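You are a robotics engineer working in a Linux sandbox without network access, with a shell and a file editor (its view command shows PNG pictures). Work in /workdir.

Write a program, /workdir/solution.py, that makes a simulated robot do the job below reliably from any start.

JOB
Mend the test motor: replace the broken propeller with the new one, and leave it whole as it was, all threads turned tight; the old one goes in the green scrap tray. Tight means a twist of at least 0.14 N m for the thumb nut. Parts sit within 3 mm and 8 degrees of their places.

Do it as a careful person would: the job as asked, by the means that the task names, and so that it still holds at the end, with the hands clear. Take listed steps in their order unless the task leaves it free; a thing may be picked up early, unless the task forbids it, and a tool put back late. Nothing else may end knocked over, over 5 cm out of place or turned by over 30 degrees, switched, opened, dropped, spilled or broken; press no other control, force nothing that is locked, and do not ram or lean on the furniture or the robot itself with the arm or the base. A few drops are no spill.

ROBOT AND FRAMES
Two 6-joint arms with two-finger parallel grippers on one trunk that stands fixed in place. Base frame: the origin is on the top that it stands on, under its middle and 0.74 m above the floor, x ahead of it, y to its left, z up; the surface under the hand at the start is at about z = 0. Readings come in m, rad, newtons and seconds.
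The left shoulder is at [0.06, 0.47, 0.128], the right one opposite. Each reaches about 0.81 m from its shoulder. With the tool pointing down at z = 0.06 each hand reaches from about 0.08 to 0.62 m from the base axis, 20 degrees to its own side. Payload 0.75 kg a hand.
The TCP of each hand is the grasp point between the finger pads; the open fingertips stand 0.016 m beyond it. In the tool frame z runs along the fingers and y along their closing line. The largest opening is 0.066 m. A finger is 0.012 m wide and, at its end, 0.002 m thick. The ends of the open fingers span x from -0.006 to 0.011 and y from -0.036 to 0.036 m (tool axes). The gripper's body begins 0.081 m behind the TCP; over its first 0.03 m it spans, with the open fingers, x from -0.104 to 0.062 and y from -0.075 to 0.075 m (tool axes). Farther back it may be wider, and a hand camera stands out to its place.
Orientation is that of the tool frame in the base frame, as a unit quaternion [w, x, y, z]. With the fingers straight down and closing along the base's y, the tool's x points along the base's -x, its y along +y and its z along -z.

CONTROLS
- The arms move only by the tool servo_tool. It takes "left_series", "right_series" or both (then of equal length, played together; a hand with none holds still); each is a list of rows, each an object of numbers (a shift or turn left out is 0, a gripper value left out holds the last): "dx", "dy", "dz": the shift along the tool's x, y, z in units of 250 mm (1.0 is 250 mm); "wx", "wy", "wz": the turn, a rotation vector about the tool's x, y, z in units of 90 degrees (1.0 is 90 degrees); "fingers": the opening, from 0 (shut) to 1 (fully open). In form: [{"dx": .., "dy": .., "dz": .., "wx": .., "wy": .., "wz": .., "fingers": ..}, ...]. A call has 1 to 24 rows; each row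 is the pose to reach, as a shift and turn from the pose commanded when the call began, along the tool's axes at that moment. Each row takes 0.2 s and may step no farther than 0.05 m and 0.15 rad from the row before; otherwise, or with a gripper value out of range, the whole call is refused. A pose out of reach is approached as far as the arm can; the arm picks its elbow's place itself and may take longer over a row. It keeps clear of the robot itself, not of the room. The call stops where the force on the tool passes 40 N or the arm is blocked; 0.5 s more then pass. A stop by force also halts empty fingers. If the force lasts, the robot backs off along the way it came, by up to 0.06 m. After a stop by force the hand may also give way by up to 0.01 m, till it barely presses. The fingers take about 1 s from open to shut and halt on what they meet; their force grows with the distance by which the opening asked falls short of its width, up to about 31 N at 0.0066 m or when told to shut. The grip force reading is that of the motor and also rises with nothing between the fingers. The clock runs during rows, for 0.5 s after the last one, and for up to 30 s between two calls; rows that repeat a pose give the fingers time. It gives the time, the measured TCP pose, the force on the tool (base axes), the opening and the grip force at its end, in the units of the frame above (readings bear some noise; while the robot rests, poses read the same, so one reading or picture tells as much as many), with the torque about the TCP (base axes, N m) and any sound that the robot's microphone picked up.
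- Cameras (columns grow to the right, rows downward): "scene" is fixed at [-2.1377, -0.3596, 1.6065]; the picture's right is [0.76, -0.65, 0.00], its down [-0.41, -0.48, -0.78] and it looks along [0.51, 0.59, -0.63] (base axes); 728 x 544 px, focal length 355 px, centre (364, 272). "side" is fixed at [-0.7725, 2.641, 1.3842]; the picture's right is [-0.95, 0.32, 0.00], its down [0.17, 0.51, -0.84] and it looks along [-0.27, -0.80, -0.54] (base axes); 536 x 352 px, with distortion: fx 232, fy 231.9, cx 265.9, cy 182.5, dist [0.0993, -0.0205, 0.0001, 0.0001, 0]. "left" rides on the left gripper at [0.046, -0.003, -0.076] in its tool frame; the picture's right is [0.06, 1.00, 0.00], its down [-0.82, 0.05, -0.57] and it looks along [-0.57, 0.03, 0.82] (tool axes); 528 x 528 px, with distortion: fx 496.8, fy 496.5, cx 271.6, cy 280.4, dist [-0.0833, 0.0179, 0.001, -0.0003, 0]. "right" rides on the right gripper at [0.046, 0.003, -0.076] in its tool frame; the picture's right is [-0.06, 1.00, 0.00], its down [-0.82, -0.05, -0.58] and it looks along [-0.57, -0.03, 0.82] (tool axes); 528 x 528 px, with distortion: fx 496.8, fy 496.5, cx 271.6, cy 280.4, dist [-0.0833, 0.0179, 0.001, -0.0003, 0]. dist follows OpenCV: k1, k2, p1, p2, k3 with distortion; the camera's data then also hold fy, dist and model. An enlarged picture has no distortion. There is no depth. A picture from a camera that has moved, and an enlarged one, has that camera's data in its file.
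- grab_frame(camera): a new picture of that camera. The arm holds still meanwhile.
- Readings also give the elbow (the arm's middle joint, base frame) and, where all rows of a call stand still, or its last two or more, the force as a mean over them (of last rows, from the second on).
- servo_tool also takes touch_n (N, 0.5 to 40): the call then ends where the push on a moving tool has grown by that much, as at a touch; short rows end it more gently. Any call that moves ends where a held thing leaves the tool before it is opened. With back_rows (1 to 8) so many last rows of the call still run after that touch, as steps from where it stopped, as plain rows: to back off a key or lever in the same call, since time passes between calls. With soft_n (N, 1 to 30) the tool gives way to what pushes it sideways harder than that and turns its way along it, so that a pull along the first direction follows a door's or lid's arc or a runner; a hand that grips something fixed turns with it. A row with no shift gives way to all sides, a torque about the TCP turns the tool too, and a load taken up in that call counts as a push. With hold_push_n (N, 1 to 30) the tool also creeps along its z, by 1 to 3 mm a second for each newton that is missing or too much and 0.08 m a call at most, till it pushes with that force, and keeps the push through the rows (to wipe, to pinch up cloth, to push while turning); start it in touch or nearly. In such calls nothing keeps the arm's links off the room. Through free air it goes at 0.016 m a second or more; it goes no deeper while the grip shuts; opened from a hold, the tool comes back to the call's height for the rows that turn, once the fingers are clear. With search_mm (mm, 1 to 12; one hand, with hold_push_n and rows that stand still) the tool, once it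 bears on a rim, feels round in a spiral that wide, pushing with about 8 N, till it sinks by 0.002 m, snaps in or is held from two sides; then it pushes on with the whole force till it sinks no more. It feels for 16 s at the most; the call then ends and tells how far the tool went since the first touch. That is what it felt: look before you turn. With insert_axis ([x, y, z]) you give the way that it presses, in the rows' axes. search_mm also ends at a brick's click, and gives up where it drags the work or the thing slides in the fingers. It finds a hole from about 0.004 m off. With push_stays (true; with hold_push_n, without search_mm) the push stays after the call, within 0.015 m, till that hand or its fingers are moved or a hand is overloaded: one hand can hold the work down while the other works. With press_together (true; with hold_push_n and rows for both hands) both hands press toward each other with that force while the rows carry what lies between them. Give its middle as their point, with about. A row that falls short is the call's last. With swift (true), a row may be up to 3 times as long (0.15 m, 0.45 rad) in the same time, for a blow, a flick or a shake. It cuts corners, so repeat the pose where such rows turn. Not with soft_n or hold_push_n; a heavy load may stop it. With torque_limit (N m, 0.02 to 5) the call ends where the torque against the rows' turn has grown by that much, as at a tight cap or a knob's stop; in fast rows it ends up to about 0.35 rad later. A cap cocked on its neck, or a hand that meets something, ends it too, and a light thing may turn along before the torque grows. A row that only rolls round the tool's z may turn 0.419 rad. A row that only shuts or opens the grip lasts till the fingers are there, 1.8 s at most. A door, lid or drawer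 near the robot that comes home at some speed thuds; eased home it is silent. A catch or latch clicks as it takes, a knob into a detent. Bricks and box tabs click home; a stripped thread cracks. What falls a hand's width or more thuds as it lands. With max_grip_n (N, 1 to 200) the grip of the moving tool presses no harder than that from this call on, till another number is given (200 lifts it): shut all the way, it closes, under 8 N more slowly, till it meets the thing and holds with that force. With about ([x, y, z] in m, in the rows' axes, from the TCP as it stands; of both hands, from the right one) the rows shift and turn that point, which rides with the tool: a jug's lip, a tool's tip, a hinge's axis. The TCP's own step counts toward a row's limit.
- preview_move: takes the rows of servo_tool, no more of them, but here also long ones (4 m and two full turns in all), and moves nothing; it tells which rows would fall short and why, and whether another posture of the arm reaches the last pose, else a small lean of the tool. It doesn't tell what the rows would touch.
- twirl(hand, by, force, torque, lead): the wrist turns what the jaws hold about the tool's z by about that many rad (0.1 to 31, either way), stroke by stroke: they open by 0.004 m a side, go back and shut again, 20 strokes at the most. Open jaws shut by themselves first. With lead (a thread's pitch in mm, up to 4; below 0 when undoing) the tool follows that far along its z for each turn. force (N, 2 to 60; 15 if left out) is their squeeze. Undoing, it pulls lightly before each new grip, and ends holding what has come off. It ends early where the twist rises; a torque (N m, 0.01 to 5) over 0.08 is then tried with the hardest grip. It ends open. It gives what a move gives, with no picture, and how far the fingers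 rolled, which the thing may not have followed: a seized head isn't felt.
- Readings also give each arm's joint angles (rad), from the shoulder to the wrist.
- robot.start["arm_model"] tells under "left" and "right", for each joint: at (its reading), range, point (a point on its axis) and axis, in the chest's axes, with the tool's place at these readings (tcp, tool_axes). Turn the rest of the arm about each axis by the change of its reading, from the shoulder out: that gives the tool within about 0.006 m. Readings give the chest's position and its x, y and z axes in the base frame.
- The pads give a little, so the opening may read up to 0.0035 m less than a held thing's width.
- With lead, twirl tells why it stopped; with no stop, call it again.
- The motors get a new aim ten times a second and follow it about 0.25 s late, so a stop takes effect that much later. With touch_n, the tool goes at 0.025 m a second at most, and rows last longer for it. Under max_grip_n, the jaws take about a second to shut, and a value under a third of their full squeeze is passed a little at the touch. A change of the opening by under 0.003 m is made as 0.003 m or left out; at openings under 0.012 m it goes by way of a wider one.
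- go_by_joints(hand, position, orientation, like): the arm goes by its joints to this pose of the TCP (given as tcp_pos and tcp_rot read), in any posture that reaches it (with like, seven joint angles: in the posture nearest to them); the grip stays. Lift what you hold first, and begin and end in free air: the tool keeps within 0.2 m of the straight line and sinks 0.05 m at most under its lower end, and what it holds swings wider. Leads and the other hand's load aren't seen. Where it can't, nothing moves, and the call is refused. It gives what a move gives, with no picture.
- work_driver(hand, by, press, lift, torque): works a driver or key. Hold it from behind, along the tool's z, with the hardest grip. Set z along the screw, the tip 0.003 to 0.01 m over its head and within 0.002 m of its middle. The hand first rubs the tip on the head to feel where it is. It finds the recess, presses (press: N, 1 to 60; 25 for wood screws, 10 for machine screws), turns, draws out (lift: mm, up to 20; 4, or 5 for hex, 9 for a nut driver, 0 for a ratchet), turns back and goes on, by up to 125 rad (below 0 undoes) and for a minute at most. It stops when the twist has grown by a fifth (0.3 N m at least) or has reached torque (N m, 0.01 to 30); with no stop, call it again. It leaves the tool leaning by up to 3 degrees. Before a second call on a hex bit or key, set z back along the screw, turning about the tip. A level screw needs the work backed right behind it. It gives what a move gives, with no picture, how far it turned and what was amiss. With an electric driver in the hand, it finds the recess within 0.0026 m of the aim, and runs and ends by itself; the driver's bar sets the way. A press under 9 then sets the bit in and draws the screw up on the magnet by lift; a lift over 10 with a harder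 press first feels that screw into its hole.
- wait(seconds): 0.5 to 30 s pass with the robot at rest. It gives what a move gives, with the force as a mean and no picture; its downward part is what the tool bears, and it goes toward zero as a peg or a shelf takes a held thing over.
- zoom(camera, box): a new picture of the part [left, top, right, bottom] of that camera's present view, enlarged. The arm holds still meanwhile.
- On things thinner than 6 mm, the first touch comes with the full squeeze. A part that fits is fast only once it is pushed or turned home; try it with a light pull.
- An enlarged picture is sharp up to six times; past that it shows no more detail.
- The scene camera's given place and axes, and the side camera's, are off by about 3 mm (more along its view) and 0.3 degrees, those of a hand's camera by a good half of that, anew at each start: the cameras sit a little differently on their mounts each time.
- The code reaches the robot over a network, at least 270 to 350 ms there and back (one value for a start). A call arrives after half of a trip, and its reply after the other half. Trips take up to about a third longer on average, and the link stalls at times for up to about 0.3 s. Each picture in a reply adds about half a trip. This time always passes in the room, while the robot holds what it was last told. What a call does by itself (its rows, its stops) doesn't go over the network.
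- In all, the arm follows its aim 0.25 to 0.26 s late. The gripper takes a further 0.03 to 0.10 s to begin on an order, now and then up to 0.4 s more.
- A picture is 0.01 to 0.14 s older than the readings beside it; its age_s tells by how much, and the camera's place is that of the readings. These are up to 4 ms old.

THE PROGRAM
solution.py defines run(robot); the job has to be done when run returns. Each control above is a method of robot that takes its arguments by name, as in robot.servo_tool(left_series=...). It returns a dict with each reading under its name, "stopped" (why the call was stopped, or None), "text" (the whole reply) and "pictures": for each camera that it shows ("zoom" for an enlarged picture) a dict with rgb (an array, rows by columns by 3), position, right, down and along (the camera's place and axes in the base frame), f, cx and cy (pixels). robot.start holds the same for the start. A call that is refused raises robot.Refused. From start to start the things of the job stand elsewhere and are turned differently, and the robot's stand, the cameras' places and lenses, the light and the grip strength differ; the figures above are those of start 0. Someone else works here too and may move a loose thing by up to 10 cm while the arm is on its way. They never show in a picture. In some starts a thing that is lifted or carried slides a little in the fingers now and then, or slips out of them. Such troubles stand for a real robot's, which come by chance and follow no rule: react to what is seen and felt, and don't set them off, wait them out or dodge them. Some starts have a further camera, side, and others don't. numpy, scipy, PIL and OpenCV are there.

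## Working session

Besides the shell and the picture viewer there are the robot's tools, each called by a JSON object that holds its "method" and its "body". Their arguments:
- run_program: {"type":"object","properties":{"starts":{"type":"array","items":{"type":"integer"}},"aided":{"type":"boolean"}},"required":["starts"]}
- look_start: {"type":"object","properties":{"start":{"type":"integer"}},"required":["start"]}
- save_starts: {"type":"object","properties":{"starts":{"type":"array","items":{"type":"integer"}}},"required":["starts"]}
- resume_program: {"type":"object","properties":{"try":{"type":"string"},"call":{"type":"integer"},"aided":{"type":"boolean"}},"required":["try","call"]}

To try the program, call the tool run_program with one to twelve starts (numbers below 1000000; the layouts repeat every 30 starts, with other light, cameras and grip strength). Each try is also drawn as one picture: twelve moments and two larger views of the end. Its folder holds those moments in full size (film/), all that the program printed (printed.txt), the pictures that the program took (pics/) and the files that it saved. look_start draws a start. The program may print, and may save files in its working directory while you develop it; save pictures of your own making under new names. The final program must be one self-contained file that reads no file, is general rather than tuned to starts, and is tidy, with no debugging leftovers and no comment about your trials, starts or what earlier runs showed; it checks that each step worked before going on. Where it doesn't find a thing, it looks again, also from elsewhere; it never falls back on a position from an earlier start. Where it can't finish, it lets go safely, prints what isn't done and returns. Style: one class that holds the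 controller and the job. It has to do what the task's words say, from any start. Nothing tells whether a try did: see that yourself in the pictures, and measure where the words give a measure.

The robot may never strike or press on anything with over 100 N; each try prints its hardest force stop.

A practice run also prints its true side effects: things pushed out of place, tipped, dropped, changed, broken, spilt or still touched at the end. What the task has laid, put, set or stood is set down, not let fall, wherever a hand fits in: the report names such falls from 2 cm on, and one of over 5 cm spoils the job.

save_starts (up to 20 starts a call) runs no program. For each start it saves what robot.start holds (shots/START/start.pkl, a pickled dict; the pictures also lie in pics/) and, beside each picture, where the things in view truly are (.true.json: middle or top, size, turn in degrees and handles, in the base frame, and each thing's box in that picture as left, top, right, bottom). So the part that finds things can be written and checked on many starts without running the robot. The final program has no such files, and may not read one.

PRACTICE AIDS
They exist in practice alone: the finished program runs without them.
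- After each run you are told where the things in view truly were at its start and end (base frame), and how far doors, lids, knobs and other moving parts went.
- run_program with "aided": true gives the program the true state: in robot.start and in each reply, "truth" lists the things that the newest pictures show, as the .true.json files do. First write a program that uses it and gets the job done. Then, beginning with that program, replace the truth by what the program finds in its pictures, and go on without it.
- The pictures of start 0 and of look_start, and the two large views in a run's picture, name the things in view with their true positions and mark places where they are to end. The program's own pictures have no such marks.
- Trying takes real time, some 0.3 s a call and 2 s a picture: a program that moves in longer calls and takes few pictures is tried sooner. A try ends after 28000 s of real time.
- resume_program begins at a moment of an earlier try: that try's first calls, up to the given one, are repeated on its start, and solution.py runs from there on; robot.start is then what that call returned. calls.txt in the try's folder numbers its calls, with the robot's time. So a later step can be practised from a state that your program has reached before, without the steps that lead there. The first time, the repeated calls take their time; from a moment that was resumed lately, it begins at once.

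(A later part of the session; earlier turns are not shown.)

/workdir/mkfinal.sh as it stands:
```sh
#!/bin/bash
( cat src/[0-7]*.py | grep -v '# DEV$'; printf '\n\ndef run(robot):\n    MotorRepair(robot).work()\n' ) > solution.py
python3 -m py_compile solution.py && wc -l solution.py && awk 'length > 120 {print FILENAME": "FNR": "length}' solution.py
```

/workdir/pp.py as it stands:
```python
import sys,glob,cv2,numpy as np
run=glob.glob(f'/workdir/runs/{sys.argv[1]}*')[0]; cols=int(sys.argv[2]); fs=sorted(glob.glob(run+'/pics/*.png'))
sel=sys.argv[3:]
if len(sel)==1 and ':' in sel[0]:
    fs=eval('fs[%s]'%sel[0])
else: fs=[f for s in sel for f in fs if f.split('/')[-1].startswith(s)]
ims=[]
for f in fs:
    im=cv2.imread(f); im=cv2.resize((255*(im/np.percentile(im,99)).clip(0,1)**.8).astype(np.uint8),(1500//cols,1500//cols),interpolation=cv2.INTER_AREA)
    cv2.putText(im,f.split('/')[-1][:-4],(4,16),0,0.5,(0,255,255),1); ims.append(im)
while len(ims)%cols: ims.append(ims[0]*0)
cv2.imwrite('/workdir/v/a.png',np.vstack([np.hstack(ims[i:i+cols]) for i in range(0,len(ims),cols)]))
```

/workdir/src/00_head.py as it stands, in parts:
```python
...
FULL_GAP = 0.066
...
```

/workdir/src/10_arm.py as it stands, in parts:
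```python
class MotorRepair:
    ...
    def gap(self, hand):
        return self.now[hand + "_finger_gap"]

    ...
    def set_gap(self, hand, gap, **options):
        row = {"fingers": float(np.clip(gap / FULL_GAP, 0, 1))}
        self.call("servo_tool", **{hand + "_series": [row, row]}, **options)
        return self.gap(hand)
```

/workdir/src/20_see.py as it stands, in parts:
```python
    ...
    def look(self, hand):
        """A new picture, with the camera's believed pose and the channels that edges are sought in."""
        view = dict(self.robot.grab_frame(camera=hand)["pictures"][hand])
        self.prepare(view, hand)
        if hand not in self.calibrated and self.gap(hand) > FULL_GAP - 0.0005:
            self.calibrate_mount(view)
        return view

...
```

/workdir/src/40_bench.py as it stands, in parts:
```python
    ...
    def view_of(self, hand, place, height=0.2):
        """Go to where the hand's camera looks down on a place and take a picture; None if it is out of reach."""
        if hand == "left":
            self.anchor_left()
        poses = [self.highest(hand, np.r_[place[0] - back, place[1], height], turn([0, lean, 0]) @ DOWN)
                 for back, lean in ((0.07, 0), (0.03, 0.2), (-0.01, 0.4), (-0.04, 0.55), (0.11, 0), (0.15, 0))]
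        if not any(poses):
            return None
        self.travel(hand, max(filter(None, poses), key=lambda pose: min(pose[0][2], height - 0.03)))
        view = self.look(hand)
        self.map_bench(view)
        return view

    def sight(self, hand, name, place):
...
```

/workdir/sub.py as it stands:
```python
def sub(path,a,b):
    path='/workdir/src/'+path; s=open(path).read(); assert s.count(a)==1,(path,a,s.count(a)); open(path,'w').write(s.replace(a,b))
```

View /workdir/v/a.png

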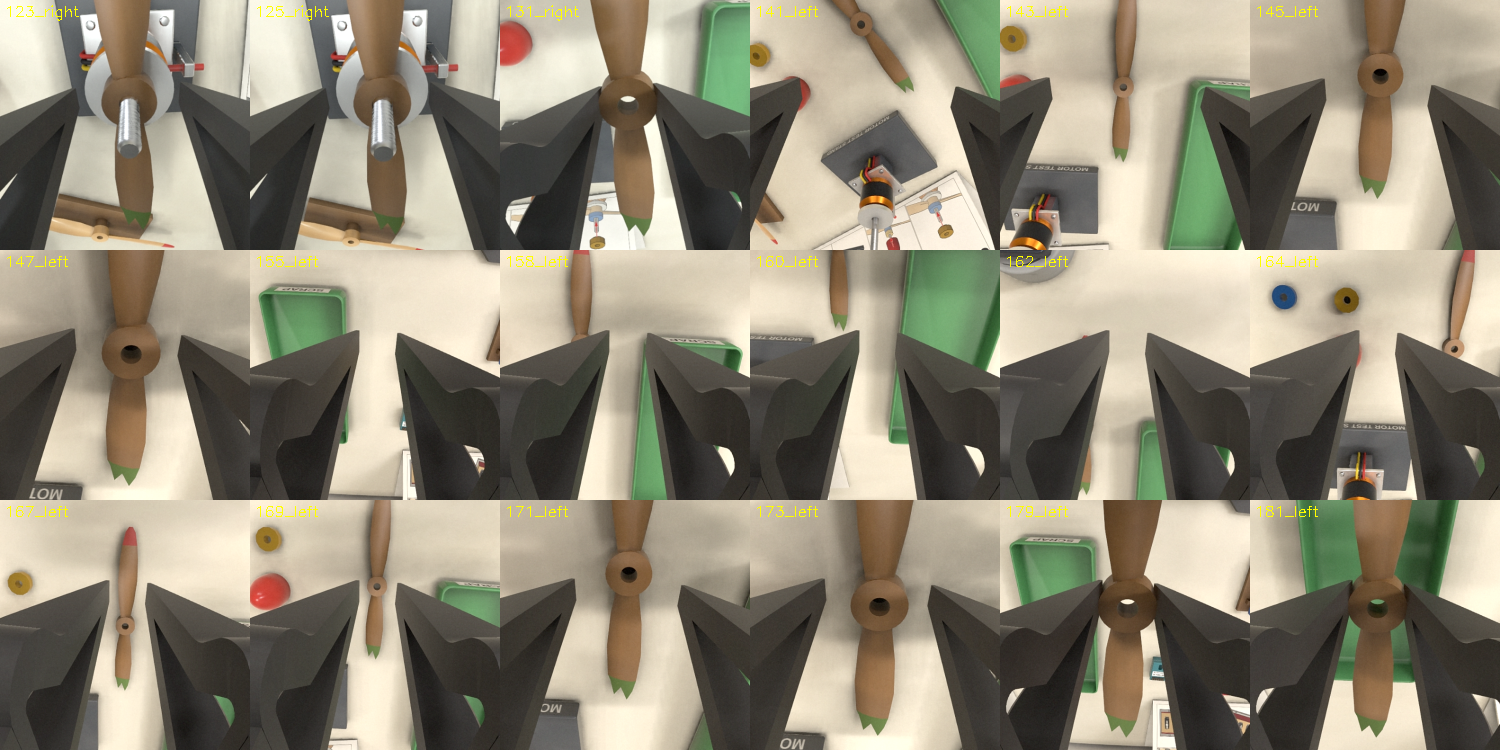

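```bash
cd /workdir; cat > /tmp/ed.py <<'E'
import sys; sys.path.insert(0,'/workdir')
from sub import sub
sub('40_bench.py','''height - 0.03)))
        view = self.look(hand)
''','''height - 0.03)))
        if not self.held[hand] and self.gap(hand) < 0.04:       # half-shut fingers hide much
            self.set_gap(hand, FULL_GAP)
        view = self.look(hand)
''')
E
python3 /tmp/ed.py; cp -r src src_bak9; ./mkfinal.sh; python3 pp.py 062_start109 6 12:42
```

```text
1734 solution.py
```

View /workdir/v/a.png

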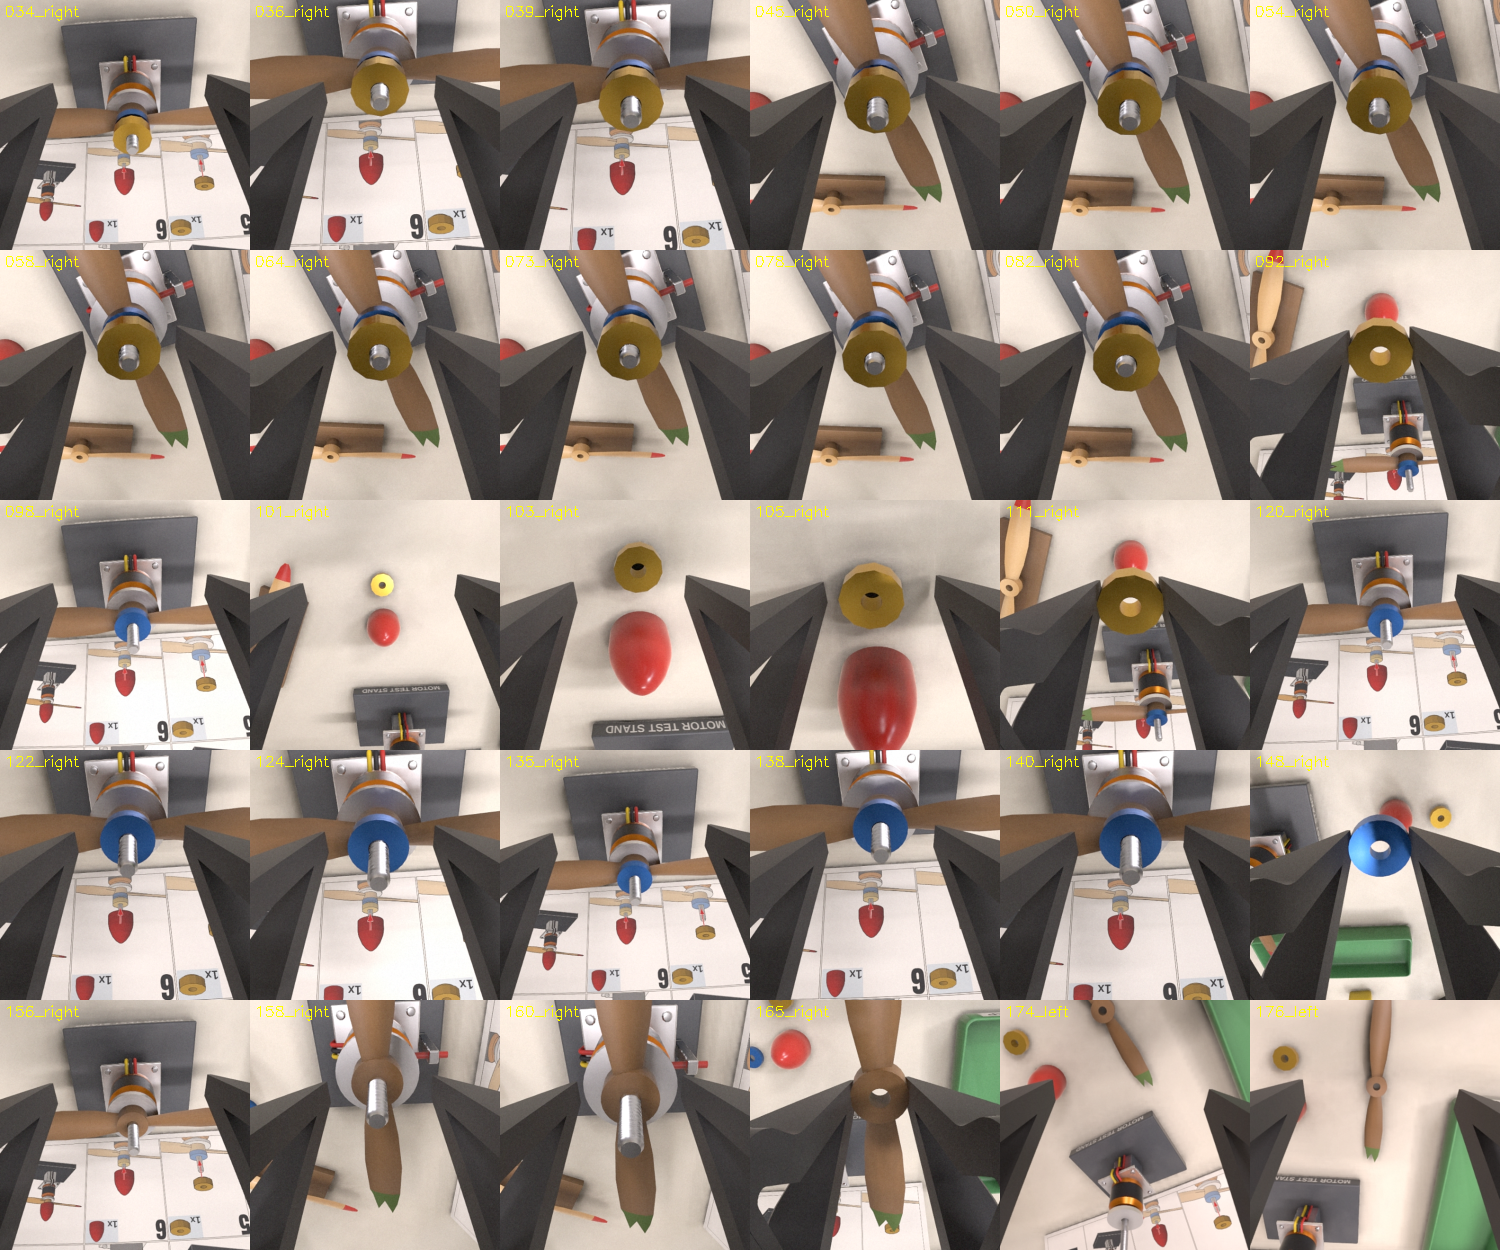

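{"method": "run_program", "body": {"starts": [101,131]}}

```text
start 101: the program ran to its end; ended at 606 s after 281 calls; force stops 0; side effects: none; picture: runs/063_start101/film.png
truly, at the start (base frame, m): drive plate middle [0.34, -0.09, 0.111], turned -90.0 degrees; new propeller middle [0.317, -0.211, 0.03], turned -4.0 degrees; spinner cone middle [0.34, -0.09, 0.154], turned -90.0 degrees; broken propeller middle [0.34, -0.083, 0.119], turned -90.0 degrees; scrap top [0.3, 0.14, 0.004], turned -90.0 degrees; green scrap tray middle [0.3, 0.14, 0.018], turned -90.0 degrees; peg block middle [0.317, -0.211, 0.016], turned -4.0 degrees; motor test stand middle [0.34, -0.09, 0.079], turned -90.0 degrees; leaflet middle [0.575, -0.118, 0.133], turned -88.0 degrees; radio receiver middle [0.39, 0.31, 0.01], turned -93.0 degrees
truly, at the end (base frame, m): new propeller middle [0.34, -0.091, 0.119], turned -89.0 degrees; spinner cone middle [0.34, -0.09, 0.154], turned -87.0 degrees; broken propeller middle [0.31, 0.142, 0.01], turned -180.0 degrees; scrap top [0.3, 0.14, 0.004], turned -90.0 degrees; peg block middle [0.316, -0.213, 0.016], turned -3.0 degrees; receiver pack middle [0.27, 0.31, 0.015], turned -86.0 degrees; motor test stand middle [0.34, -0.09, 0.079], turned -91.0 degrees; radio receiver middle [0.39, 0.31, 0.01], turned -93.0 degrees; small parts board middle [0.21, 0.523, 0.012], turned -90.0 degrees; green scrap tray middle [0.3, 0.14, 0.018], turned -90.0 degrees; leaflet middle [0.575, -0.118, 0.133], turned -88.0 degrees; radio bay middle [0.37, 0.52, 0.041], turned -90.0 degrees
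The motor is mended.

start 131: the program ran to its end; ended at 587 s after 259 calls; force stops 0; side effects: none; picture: runs/063_start131/film.png
truly, at the start (base frame, m): drive plate middle [0.34, -0.09, 0.111], turned -90.0 degrees; new propeller middle [0.317, -0.211, 0.03], turned -4.0 degrees; spinner cone middle [0.34, -0.09, 0.154], turned -90.0 degrees; broken propeller middle [0.34, -0.083, 0.119], turned -90.0 degrees; scrap top [0.3, 0.14, 0.004], turned -90.0 degrees; peg block middle [0.317, -0.211, 0.016], turned -4.0 degrees; green scrap tray middle [0.3, 0.14, 0.018], turned -90.0 degrees; motor test stand middle [0.34, -0.09, 0.079], turned -90.0 degrees; leaflet middle [0.575, -0.118, 0.133], turned -88.0 degrees; receiver pack middle [0.27, 0.31, 0.015], turned -86.0 degrees; radio receiver middle [0.39, 0.31, 0.01], turned -93.0 degrees
truly, at the end (base frame, m): new propeller middle [0.341, -0.09, 0.119], turned -90.0 degrees; spinner cone middle [0.34, -0.09, 0.154], turned -88.0 degrees; broken propeller middle [0.298, 0.141, 0.01], turned 0.0 degrees; scrap top [0.3, 0.14, 0.004], turned -90.0 degrees; peg block middle [0.316, -0.213, 0.016], turned -4.0 degrees; receiver pack middle [0.27, 0.31, 0.015], turned -86.0 degrees; clamp bar middle [0.21, 0.44, 0.022], turned -90.0 degrees; motor test stand middle [0.34, -0.09, 0.079], turned -90.0 degrees; radio receiver middle [0.39, 0.31, 0.01], turned -93.0 degrees; small parts board middle [0.21, 0.523, 0.012], turned -90.0 degrees; green scrap tray middle [0.3, 0.14, 0.018], turned -90.0 degrees; radio bay middle [0.37, 0.52, 0.041], turned -90.0 degrees; leaflet middle [0.575, -0.118, 0.133], turned -88.0 degrees; leaflet middle [0.583, 0.52, 0.133], turned -90.0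 degrees
The motor is mended.
```

{"method": "run_program", "body": {"starts": [111,112,113,114,115,116,117,118,119,120,121,122]}}

```text
start 111: the program ran to its end; ended at 586 s after 269 calls; force stops 0; side effects: none; picture: runs/064_start111/film.png
truly, at the start (base frame, m): drive plate middle [0.39, -0.04, 0.111], turned -90.0 degrees; new propeller middle [0.363, -0.236, 0.03], turned -28.0 degrees; spinner cone middle [0.39, -0.04, 0.154], turned -90.0 degrees; broken propeller middle [0.39, -0.033, 0.119], turned -90.0 degrees; scrap top [0.35, 0.19, 0.004], turned -90.0 degrees; peg block middle [0.363, -0.236, 0.016], turned -28.0 degrees; green scrap tray middle [0.35, 0.19, 0.018], turned -90.0 degrees; motor test stand middle [0.39, -0.04, 0.079], turned -90.0 degrees; leaflet middle [0.608, -0.087, 0.133], turned -89.0 degrees; receiver pack middle [0.32, 0.36, 0.015], turned -86.0 degrees; radio receiver middle [0.44, 0.36, 0.01], turned -93.0 degrees
truly, at the end (base frame, m): drive plate middle [0.39, -0.041, 0.111], turned -90.0 degrees; new propeller middle [0.39, -0.041, 0.119], turned -91.0 degrees; spinner cone middle [0.39, -0.041, 0.154], turned -90.0 degrees; broken propeller middle [0.341, 0.189, 0.01], turned 0.0 degrees; scrap top [0.35, 0.19, 0.004], turned -90.0 degrees; peg block middle [0.362, -0.237, 0.016], turned -28.0 degrees; receiver pack middle [0.32, 0.36, 0.015], turned -86.0 degrees; clamp bar middle [0.26, 0.49, 0.022], turned -90.0 degrees; green scrap tray middle [0.35, 0.19, 0.018], turned -90.0 degrees; motor test stand middle [0.39, -0.041, 0.079], turned -90.0 degrees; receiver crystal middle [0.26, 0.542, 0.02], turned -90.0 degrees; radio receiver middle [0.44, 0.36, 0.01],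 turned -93.0 degrees; servo arm middle [0.26, 0.585, 0.025], turned -90.0 degrees; small parts board middle [0.26, 0.573, 0.012], turned -90.0 degrees; leaflet middle [0.608, -0.087, 0.133], turned -89.0 degrees; radio bay middle [0.42, 0.57, 0.041], turned -90.0 degrees
The motor is mended.

start 112: the program ran to its end; ended at 629 s after 280 calls; force stops 0; side effects: none; picture: runs/064_start112/film.png
truly, at the start (base frame, m): drive plate middle [0.39, -0.04, 0.111], turned -90.0 degrees; new propeller middle [0.372, -0.227, 0.03], turned -4.0 degrees; spinner cone middle [0.39, -0.04, 0.154], turned -90.0 degrees; broken propeller middle [0.39, -0.033, 0.119], turned -90.0 degrees; scrap top [0.35, 0.19, 0.004], turned -90.0 degrees; motor test stand middle [0.39, -0.04, 0.079], turned -90.0 degrees; green scrap tray middle [0.35, 0.19, 0.018], turned -90.0 degrees; peg block middle [0.372, -0.227, 0.016], turned -4.0 degrees; leaflet middle [0.613, 0.065, 0.133], turned -91.0 degrees; receiver pack middle [0.32, 0.36, 0.015], turned -86.0 degrees; radio receiver middle [0.44, 0.36, 0.01], turned -93.0 degrees
truly, at the end (base frame, m): new propeller middle [0.39, -0.04, 0.119], turned -91.0 degrees; broken propeller middle [0.343, 0.19, 0.01], turned 0.0 degrees; scrap top [0.35, 0.19, 0.004], turned -90.0 degrees; peg block middle [0.371, -0.227, 0.016], turned -4.0 degrees; receiver pack middle [0.32, 0.36, 0.015], turned -86.0 degrees; clamp bar middle [0.26, 0.49, 0.022], turned -90.0 degrees; green scrap tray middle [0.35, 0.19, 0.018], turned -90.0 degrees; motor test stand middle [0.39, -0.04, 0.079], turned -90.0 degrees; radio receiver middle [0.44, 0.36, 0.01], turned -93.0 degrees; small parts board middle [0.26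, 0.572, 0.012], turned -90.0 degrees; radio bay middle [0.42, 0.57, 0.041], turned -90.0 degrees
The motor is mended.

start 113: the program ran to its end; ended at 609 s after 272 calls; force stops 0; side effects: none; picture: runs/064_start113/film.png
truly, at the start (base frame, m): drive plate middle [0.39, -0.04, 0.111], turned -90.0 degrees; new propeller middle [0.25, -0.231, 0.03], turned 5.0 degrees; spinner cone middle [0.39, -0.04, 0.154], turned -90.0 degrees; broken propeller middle [0.39, -0.033, 0.119], turned -90.0 degrees; scrap top [0.35, 0.19, 0.004], turned -90.0 degrees; motor test stand middle [0.39, -0.04, 0.079], turned -90.0 degrees; peg block middle [0.25, -0.231, 0.016], turned 5.0 degrees; green scrap tray middle [0.35, 0.19, 0.018], turned -90.0 degrees; leaflet middle [0.616, -0.099, 0.133], turned -89.0 degrees; receiver pack middle [0.32, 0.36, 0.015], turned -86.0 degrees; radio receiver middle [0.44, 0.36, 0.01], turned -93.0 degrees
truly, at the end (base frame, m): spinner cone middle [0.389, -0.041, 0.154], turned -90.0 degrees; broken propeller middle [0.34, 0.188, 0.01], turned 0.0 degrees; scrap top [0.35, 0.19, 0.004], turned -90.0 degrees; peg block middle [0.25, -0.232, 0.016], turned 5.0 degrees; receiver pack middle [0.32, 0.36, 0.015], turned -86.0 degrees; green scrap tray middle [0.35, 0.19, 0.018], turned -90.0 degrees; motor test stand middle [0.389, -0.041, 0.079], turned -90.0 degrees; radio receiver middle [0.44, 0.36, 0.01], turned -93.0 degrees; small parts board middle [0.26, 0.573, 0.012], turned -90.0 degrees; leaflet middle [0.616, -0.099, 0.133], turned -89.0 degrees; radio bay middle [0.42, 0.57, 0.041], turned -90.0 degrees
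The motor is mended.

start 114: the program ran to its end; ended at 596 s after 274 calls; force stops 0; side effects: none; picture: runs/064_start114/film.png
truly, at the start (base frame, m): drive plate middle [0.39, -0.04, 0.111], turned -90.0 degrees; new propeller middle [0.387, -0.264, 0.03], turned -3.0 degrees; spinner cone middle [0.39, -0.04, 0.154], turned -90.0 degrees; broken propeller middle [0.39, -0.033, 0.119], turned -90.0 degrees; scrap top [0.35, 0.19, 0.004], turned -90.0 degrees; motor test stand middle [0.39, -0.04, 0.079], turned -90.0 degrees; green scrap tray middle [0.35, 0.19, 0.018], turned -90.0 degrees; peg block middle [0.387, -0.264, 0.016], turned -3.0 degrees; leaflet middle [0.614, 0.051, 0.133], turned -87.0 degrees
truly, at the end (base frame, m): spinner cone middle [0.39, -0.04, 0.154], turned -105.0 degrees; broken propeller middle [0.346, 0.191, 0.01], turned 0.0 degrees; scrap top [0.35, 0.19, 0.004], turned -90.0 degrees; peg block middle [0.386, -0.264, 0.016], turned -3.0 degrees; receiver pack middle [0.32, 0.36, 0.015], turned -86.0 degrees; motor test stand middle [0.39, -0.04, 0.079], turned -90.0 degrees; green scrap tray middle [0.35, 0.19, 0.018], turned -90.0 degrees; radio receiver middle [0.44, 0.36, 0.01], turned -93.0 degrees; small parts board middle [0.26, 0.572, 0.012], turned -90.0 degrees; radio bay middle [0.42, 0.57, 0.041], turned -90.0 degrees
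Trouble: the right hand fell short of [0.2   0.048 0.215].
The motor is mended.

start 115: the program ran to its end; ended at 667 s after 308 calls; force stops 0; side effects: none; picture: runs/064_start115/film.png
truly, at the start (base frame, m): drive plate middle [0.39, -0.04, 0.111], turned -90.0 degrees; new propeller middle [0.33, -0.19, 0.03], turned -10.0 degrees; spinner cone middle [0.39, -0.04, 0.154], turned -90.0 degrees; broken propeller middle [0.39, -0.033, 0.119], turned -90.0 degrees; scrap top [0.35, 0.19, 0.004], turned -90.0 degrees; peg block middle [0.33, -0.19, 0.016], turned -10.0 degrees; green scrap tray middle [0.35, 0.19, 0.018], turned -90.0 degrees; motor test stand middle [0.39, -0.04, 0.079], turned -90.0 degrees; receiver pack middle [0.32, 0.36, 0.015], turned -86.0 degrees; leaflet middle [0.625, -0.006, 0.133], turned -87.0 degrees
truly, at the end (base frame, m): spinner cone middle [0.39, -0.04, 0.154], turned -89.0 degrees; broken propeller middle [0.358, 0.192, 0.01], turned -179.0 degrees; scrap top [0.35, 0.19, 0.004], turned -90.0 degrees; peg block middle [0.329, -0.19, 0.016], turned -10.0 degrees; receiver pack middle [0.32, 0.36, 0.015], turned -86.0 degrees; green scrap tray middle [0.35, 0.19, 0.018], turned -90.0 degrees; motor test stand middle [0.39, -0.04, 0.079], turned -90.0 degrees; small parts board middle [0.26, 0.573, 0.012], turned -90.0 degrees; radio bay middle [0.42, 0.57, 0.041], turned -90.0 degrees; leaflet middle [0.625, -0.006, 0.133], turned -87.0 degrees
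Trouble: the broken propeller has been moved.
The motor is mended.

start 116: the program ran to its end; ended at 591 s after 264 calls; force stops 0; side effects: none; picture: runs/064_start116/film.png
truly, at the start (base frame, m): drive plate middle [0.39, -0.04, 0.111], turned -90.0 degrees; new propeller middle [0.353, -0.249, 0.03], turned 22.0 degrees; spinner cone middle [0.39, -0.04, 0.154], turned -90.0 degrees; broken propeller middle [0.39, -0.033, 0.119], turned -90.0 degrees; scrap top [0.35, 0.19, 0.004], turned -90.0 degrees; motor test stand middle [0.39, -0.04, 0.079], turned -90.0 degrees; peg block middle [0.353, -0.249, 0.016], turned 22.0 degrees; green scrap tray middle [0.35, 0.19, 0.018], turned -90.0 degrees; leaflet middle [0.604, -0.117, 0.133], turned -88.0 degrees; receiver pack middle [0.32, 0.36, 0.015], turned -86.0 degrees; radio receiver middle [0.44, 0.36, 0.01], turned -93.0 degrees
truly, at the end (base frame, m): new propeller middle [0.39, -0.04, 0.119], turned -90.0 degrees; spinner cone middle [0.39, -0.04, 0.154], turned -90.0 degrees; broken propeller middle [0.343, 0.189, 0.01], turned 0.0 degrees; scrap top [0.35, 0.19, 0.004], turned -90.0 degrees; peg block middle [0.353, -0.25, 0.016], turned 22.0 degrees; receiver pack middle [0.32, 0.36, 0.015], turned -86.0 degrees; clamp bar middle [0.26, 0.49, 0.022], turned -90.0 degrees; green scrap tray middle [0.35, 0.19, 0.018], turned -90.0 degrees; motor test stand middle [0.39, -0.04, 0.079], turned -90.0 degrees; radio receiver middle [0.44, 0.36, 0.01], turned -93.0 degrees; small parts board middle [0.26, 0.572, 0.012], turned -90.0 degrees; leaflet middle [0.604, -0.117, 0.133], turned -88.0 degrees; radio bay middle [0.42, 0.57, 0.041], turned -90.0 degrees
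The motor is mended.

start 117: the program ran to its end; ended at 626 s after 272 calls; force stops 0; side effects: none; picture: runs/064_start117/film.png
truly, at the start (base frame, m): new propeller middle [0.191, -0.221, 0.03], turned -16.0 degrees; spinner cone middle [0.34, -0.09, 0.154], turned -90.0 degrees; broken propeller middle [0.34, -0.083, 0.119], turned -90.0 degrees; scrap top [0.3, 0.14, 0.004], turned -90.0 degrees; green scrap tray middle [0.3, 0.14, 0.018], turned -90.0 degrees; motor test stand middle [0.34, -0.09, 0.079], turned -90.0 degrees; peg block middle [0.191, -0.221, 0.016], turned -16.0 degrees; leaflet middle [0.554, -0.136, 0.133], turned -91.0 degrees; radio receiver middle [0.39, 0.31, 0.01], turned -93.0 degrees
truly, at the end (base frame, m): new propeller middle [0.34, -0.09, 0.119], turned -90.0 degrees; spinner cone middle [0.34, -0.09, 0.154], turned -87.0 degrees; broken propeller middle [0.295, 0.141, 0.01], turned 1.0 degrees; scrap top [0.3, 0.14, 0.004], turned -90.0 degrees; receiver pack middle [0.27, 0.31, 0.015], turned -86.0 degrees; peg block middle [0.191, -0.222, 0.016], turned -16.0 degrees; clamp bar middle [0.21, 0.44, 0.022], turned -90.0 degrees; motor test stand middle [0.34, -0.09, 0.079], turned -90.0 degrees; radio receiver middle [0.39, 0.31, 0.01], turned -93.0 degrees; small parts board middle [0.21, 0.522, 0.012], turned -90.0 degrees; green scrap tray middle [0.3, 0.14, 0.018], turned -90.0 degrees; leaflet middle [0.554, -0.136, 0.133], turned -91.0 degrees; radio bay middle [0.37, 0.52, 0.041], turned -90.0 degrees; leaflet middle [0.584, 0.52, 0.133], turned -90.0 degrees
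The motor is mended.

start 118: the program ran to its end; ended at 588 s after 275 calls; force stops 0; side effects: none; picture: runs/064_start118/film.png
truly, at the start (base frame, m): drive plate middle [0.39, -0.04, 0.111], turned -90.0 degrees; new propeller middle [0.378, -0.179, 0.03], turned 1.0 degrees; spinner cone middle [0.39, -0.04, 0.154], turned -90.0 degrees; broken propeller middle [0.39, -0.033, 0.119], turned -90.0 degrees; scrap top [0.35, 0.19, 0.004], turned -90.0 degrees; peg block middle [0.378, -0.179, 0.016], turned 1.0 degrees; green scrap tray middle [0.35, 0.19, 0.018], turned -90.0 degrees; motor test stand middle [0.39, -0.04, 0.079], turned -90.0 degrees; receiver pack middle [0.32, 0.36, 0.015], turned -86.0 degrees; leaflet middle [0.625, -0.04, 0.133], turned -95.0 degrees; radio receiver middle [0.44, 0.36, 0.01], turned -93.0 degrees
truly, at the end (base frame, m): spinner cone middle [0.39, -0.04, 0.154], turned -87.0 degrees; broken propeller middle [0.345, 0.191, 0.01], turned 0.0 degrees; scrap top [0.35, 0.19, 0.004], turned -90.0 degrees; peg block middle [0.377, -0.18, 0.016], turned 1.0 degrees; receiver pack middle [0.32, 0.36, 0.015], turned -86.0 degrees; clamp bar middle [0.26, 0.49, 0.022], turned -90.0 degrees; green scrap tray middle [0.35, 0.19, 0.018], turned -90.0 degrees; motor test stand middle [0.39, -0.04, 0.079], turned -90.0 degrees; radio receiver middle [0.44, 0.36, 0.01], turned -93.0 degrees; small parts board middle [0.26, 0.573, 0.012], turned -90.0 degrees; radio bay middle [0.42, 0.57, 0.041], turned -90.0 degrees; leaflet middle [0.625, -0.04, 0.133], turned -95.0 degrees
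The motor is mended.

start 119: the program ran to its end; ended at 614 s after 273 calls; force stops 0; side effects: none; picture: runs/064_start119/film.png
truly, at the start (base frame, m): drive plate middle [0.39, -0.04, 0.111], turned -90.0 degrees; new propeller middle [0.329, -0.244, 0.03], turned 20.0 degrees; spinner cone middle [0.39, -0.04, 0.154], turned -90.0 degrees; broken propeller middle [0.39, -0.033, 0.119], turned -90.0 degrees; scrap top [0.35, 0.19, 0.004], turned -90.0 degrees; motor test stand middle [0.39, -0.04, 0.079], turned -90.0 degrees; peg block middle [0.329, -0.244, 0.016], turned 20.0 degrees; green scrap tray middle [0.35, 0.19, 0.018], turned -90.0 degrees; leaflet middle [0.611, 0.0, 0.133], turned -91.0 degrees; receiver pack middle [0.32, 0.36, 0.015], turned -86.0 degrees; radio receiver middle [0.44, 0.36, 0.01], turned -93.0 degrees
truly, at the end (base frame, m): new propeller middle [0.39, -0.04, 0.119], turned -89.0 degrees; spinner cone middle [0.39, -0.04, 0.154], turned -78.0 degrees; broken propeller middle [0.341, 0.19, 0.01], turned 0.0 degrees; scrap top [0.35, 0.19, 0.004], turned -90.0 degrees; peg block middle [0.329, -0.246, 0.016], turned 20.0 degrees; receiver pack middle [0.32, 0.36, 0.015], turned -86.0 degrees; clamp bar middle [0.26, 0.49, 0.022], turned -90.0 degrees; green scrap tray middle [0.35, 0.19, 0.018], turned -90.0 degrees; motor test stand middle [0.39, -0.04, 0.079], turned -90.0 degrees; radio receiver middle [0.44, 0.36, 0.01], turned -93.0 degrees; small parts board middle [0.26, 0.573, 0.012], turned -90.0 degrees; radio bay middle [0.42, 0.57, 0.041], turned -90.0 degrees; leaflet middle [0.611, 0.0, 0.133], turned -91.0 degrees
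The motor is mended.

start 120: the program ran to its end; ended at 584 s after 263 calls; force stops 0; side effects: none; picture: runs/064_start120/film.png
truly, at the start (base frame, m): drive plate middle [0.39, -0.04, 0.111], turned -90.0 degrees; new propeller middle [0.262, -0.224, 0.03], turned 34.0 degrees; spinner cone middle [0.39, -0.04, 0.154], turned -90.0 degrees; broken propeller middle [0.39, -0.033, 0.119], turned -90.0 degrees; scrap top [0.35, 0.19, 0.004], turned -90.0 degrees; motor test stand middle [0.39, -0.04, 0.079], turned -90.0 degrees; green scrap tray middle [0.35, 0.19, 0.018], turned -90.0 degrees; peg block middle [0.262, -0.224, 0.016], turned 34.0 degrees; leaflet middle [0.609, -0.009, 0.133], turned -92.0 degrees; receiver pack middle [0.32, 0.36, 0.015], turned -86.0 degrees; radio receiver middle [0.44, 0.36, 0.01], turned -93.0 degrees
truly, at the end (base frame, m): new propeller middle [0.391, -0.042, 0.119], turned -91.0 degrees; spinner cone middle [0.391, -0.041, 0.154], turned -88.0 degrees; broken propeller middle [0.343, 0.191, 0.01], turned -1.0 degrees; scrap top [0.35, 0.19, 0.004], turned -90.0 degrees; peg block middle [0.262, -0.224, 0.016], turned 34.0 degrees; receiver pack middle [0.32, 0.36, 0.015], turned -86.0 degrees; clamp bar middle [0.26, 0.49, 0.022], turned -90.0 degrees; green scrap tray middle [0.35, 0.19, 0.018], turned -90.0 degrees; motor test stand middle [0.391, -0.041, 0.079], turned -91.0 degrees; radio receiver middle [0.44, 0.36, 0.01], turned -93.0 degrees; small parts board middle [0.26, 0.572, 0.012], turned -90.0 degrees; radio bay middle [0.42, 0.57, 0.041], turned -90.0 degrees; leaflet middle [0.609, -0.009, 0.133], turned -92.0 degrees
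The motor is mended.

start 121: the program ran to its end; ended at 602 s after 261 calls; force stops 0; side effects: none; picture: runs/064_start121/film.png
truly, at the start (base frame, m): drive plate middle [0.34, -0.14, 0.111], turned -90.0 degrees; new propeller middle [0.267, -0.337, 0.03], turned -21.0 degrees; spinner cone middle [0.34, -0.14, 0.154], turned -90.0 degrees; broken propeller middle [0.34, -0.133, 0.119], turned -90.0 degrees; scrap top [0.3, 0.09, 0.004], turned -90.0 degrees; radio bay middle [0.37, 0.47, 0.041], turned -90.0 degrees; clamp bar middle [0.21, 0.39, 0.022], turned -90.0 degrees; peg block middle [0.267, -0.337, 0.016], turned -21.0 degrees; small parts board middle [0.21, 0.472, 0.012], turned -90.0 degrees; motor test stand middle [0.34, -0.14, 0.079], turned -90.0 degrees; leaflet middle [0.584, 0.47, 0.133], turned -90.0 degrees; standard servo middle [0.32, 0.685, 0.022], turned -93.0 degrees; leaflet middle [0.559, -0.158, 0.133], turned -90.0 degrees; receiver pack middle [0.27, 0.26, 0.015], turned -86.0 degrees; standard servo middle [0.23, 0.685, 0.022], turned -86.0 degrees; standard servo middle [0.41, 0.685, 0.022], turned -88.0 degrees
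truly, at the end (base frame, m): drive plate middle [0.34, -0.141, 0.111], turned -90.0 degrees; new propeller middle [0.34, -0.14, 0.119], turned -90.0 degrees; spinner cone middle [0.34, -0.14, 0.154], turned -86.0 degrees; broken propeller middle [0.295, 0.087, 0.01], turned 0.0 degrees; scrap top [0.3, 0.09, 0.004], turned -90.0 degrees; clamp bar middle [0.21, 0.39, 0.022], turned -90.0 degrees; motor test stand middle [0.34, -0.14, 0.079], turned -90.0 degrees; peg block middle [0.266, -0.337, 0.016], turned -21.0 degrees; receiver pack middle [0.27, 0.26, 0.015], turned -86.0 degrees; small parts board middle [0.21, 0.472, 0.012], turned -90.0 degrees; radio receiver middle [0.39, 0.26, 0.01], turned -93.0 degrees; radio bay middle [0.37, 0.47, 0.041], turned -90.0 degrees; leaflet middle [0.559, -0.158, 0.133], turned -90.0 degrees; green scrap tray middle [0.3, 0.09, 0.018], turned -90.0 degrees; leaflet middle [0.584, 0.47, 0.133], turned -90.0 degrees; standard servo middle [0.23, 0.685, 0.022], turned -86.0 degrees
The motor is mended.

start 122: the program ran to its end; ended at 632 s after 295 calls; force stops 0; side effects: none; picture: runs/064_start122/film.png
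truly, at the start (base frame, m): new propeller middle [0.251, -0.186, 0.03], turned -16.0 degrees; spinner cone middle [0.39, -0.04, 0.154], turned -90.0 degrees; broken propeller middle [0.39, -0.033, 0.119], turned -90.0 degrees; scrap top [0.35, 0.19, 0.004], turned -90.0 degrees; peg block middle [0.251, -0.186, 0.016], turned -16.0 degrees; green scrap tray middle [0.35, 0.19, 0.018], turned -90.0 degrees; motor test stand middle [0.39, -0.04, 0.079], turned -90.0 degrees; leaflet middle [0.59, -0.104, 0.133], turned -88.0 degrees; receiver pack middle [0.32, 0.36, 0.015], turned -86.0 degrees; radio receiver middle [0.44, 0.36, 0.01], turned -93.0 degrees
truly, at the end (base frame, m): new propeller middle [0.39, -0.04, 0.119], turned -89.0 degrees; spinner cone middle [0.39, -0.04, 0.154], turned -87.0 degrees; broken propeller middle [0.34, 0.192, 0.01], turned 1.0 degrees; scrap top [0.35, 0.191, 0.004], turned -90.0 degrees; peg block middle [0.251, -0.186, 0.016], turned -16.0 degrees; receiver pack middle [0.32, 0.36, 0.015], turned -86.0 degrees; clamp bar middle [0.26, 0.49, 0.022], turned -90.0 degrees; green scrap tray middle [0.35, 0.191, 0.018], turned -90.0 degrees; motor test stand middle [0.39, -0.04, 0.079], turned -89.0 degrees; radio receiver middle [0.44, 0.36, 0.01], turned -93.0 degrees; small parts board middle [0.26, 0.573, 0.012], turned -90.0 degrees; leaflet middle [0.59, -0.104, 0.133], turned -88.0 degrees; radio bay middle [0.42, 0.57, 0.041], turned -90.0 degrees
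Trouble: the fingers are not on the thumb nut.
The motor is mended.
```

```bash
cd /workdir; ls runs | tail -20; cat pp.py; wc -l solution.py
```

```text
062_start106
062_start107
062_start108
062_start109
062_start110
063_start101
063_start131
064_start111
064_start112
064_start113
064_start114
064_start115
064_start116
064_start117
064_start118
064_start119
064_start120
064_start121
064_start122
900_over
import sys,glob,cv2,numpy as np
run=glob.glob(f'/workdir/runs/{sys.argv[1]}*')[0]; cols=int(sys.argv[2]); fs=sorted(glob.glob(run+'/pics/*.png'))
sel=sys.argv[3:]
if len(sel)==1 and ':' in sel[0]:
    fs=eval('fs[%s]'%sel[0])
else: fs=[f for s in sel for f in fs if f.split('/')[-1].startswith(s)]
ims=[]
for f in fs:
    im=cv2.imread(f); im=cv2.resize((255*(im/np.percentile(im,99)).clip(0,1)**.8).astype(np.uint8),(1500//cols,1500//cols),interpolation=cv2.INTER_AREA)
    cv2.putText(im,f.split('/')[-1][:-4],(4,16),0,0.5,(0,255,255),1); ims.append(im)
while len(ims)%cols: ims.append(ims[0]*0)
cv2.imwrite('/workdir/v/a.png',np.vstack([np.hstack(ims[i:i+cols]) for i in range(0,len(ims),cols)]))
1734 solution.py
```

```bash
cd /workdir; ls runs/064_start113 runs/064_start113/film; ls runs/064_start113/pics | tail -8; cat runs/064_start122/printed.txt; cat runs/064_start114/printed.txt
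```

```text
runs/064_start113:
calls.txt
film
film.png
pics
printed.txt
solution.py

runs/064_start113/film:
00_0s.png
01_26s.png
02_50s.png
03_79s.png
04_115s.png
05_147s.png
06_199s.png
07_254s.png
08_319s.png
09_403s.png
10_505s.png
11_609s.png
297_right.json
297_right.png
299_right.json
299_right.png
306_right.json
306_right.png
314_right.json
314_right.png
Trouble: the fingers are not on the thumb nut.
The motor is mended.
Trouble: the right hand fell short of [0.2   0.048 0.215].
The motor is mended.
```

```bash
cd /workdir; cat > lastp.py <<'E'
import sys,glob,cv2,numpy as np
ims=[]
for r in sys.argv[1:]:
  for run in sorted(glob.glob(f'/workdir/runs/{r}*')):
    f=sorted(glob.glob(run+'/pics/*.png'))[-1]
    im=cv2.imread(f); im=cv2.resize((255*(im/np.percentile(im,99)).clip(0,1)**.8).astype(np.uint8),(375,375),interpolation=cv2.INTER_AREA)
    cv2.putText(im,run.split('/')[-1]+' '+f.split('/')[-1][:-4],(4,16),0,0.5,(0,255,255),1); ims.append(im)
while len(ims)%4: ims.append(ims[0]*0)
cv2.imwrite('/workdir/v/a.png',np.vstack([np.hstack(ims[i:i+4]) for i in range(0,len(ims),4)]))
E
python3 lastp.py 063 064
```

```text
(no output)
```

View /workdir/v/a.png

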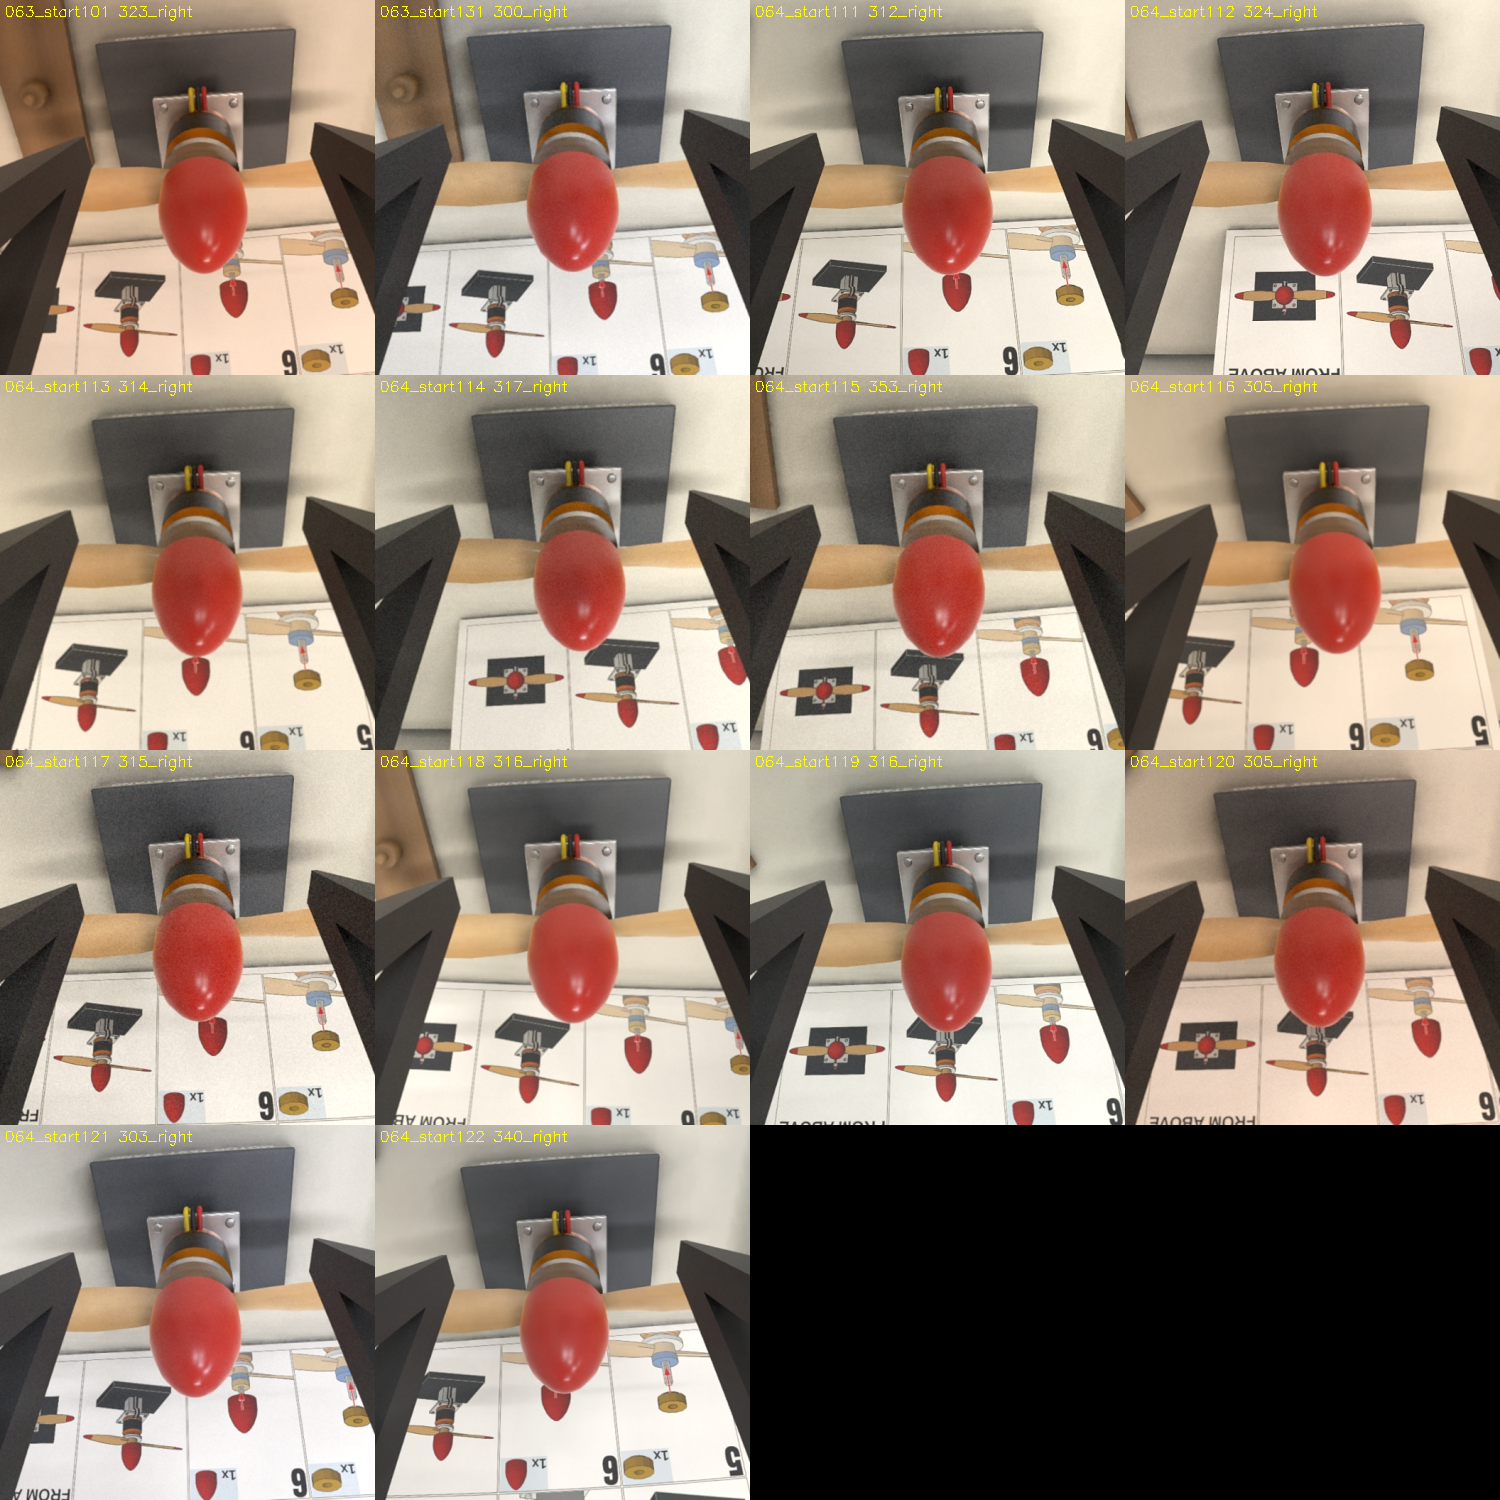

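```bash
cd /workdir; grep -n "not on the thumb nut\|are not on the" solution.py; wc -l runs/064_start122/calls.txt; cut -c1-170 runs/064_start122/calls.txt | grep -n twirl | head -40
```

```text
1451:            raise RuntimeError("the fingers are not on the thumb nut")
295 runs/064_start122/calls.txt
```

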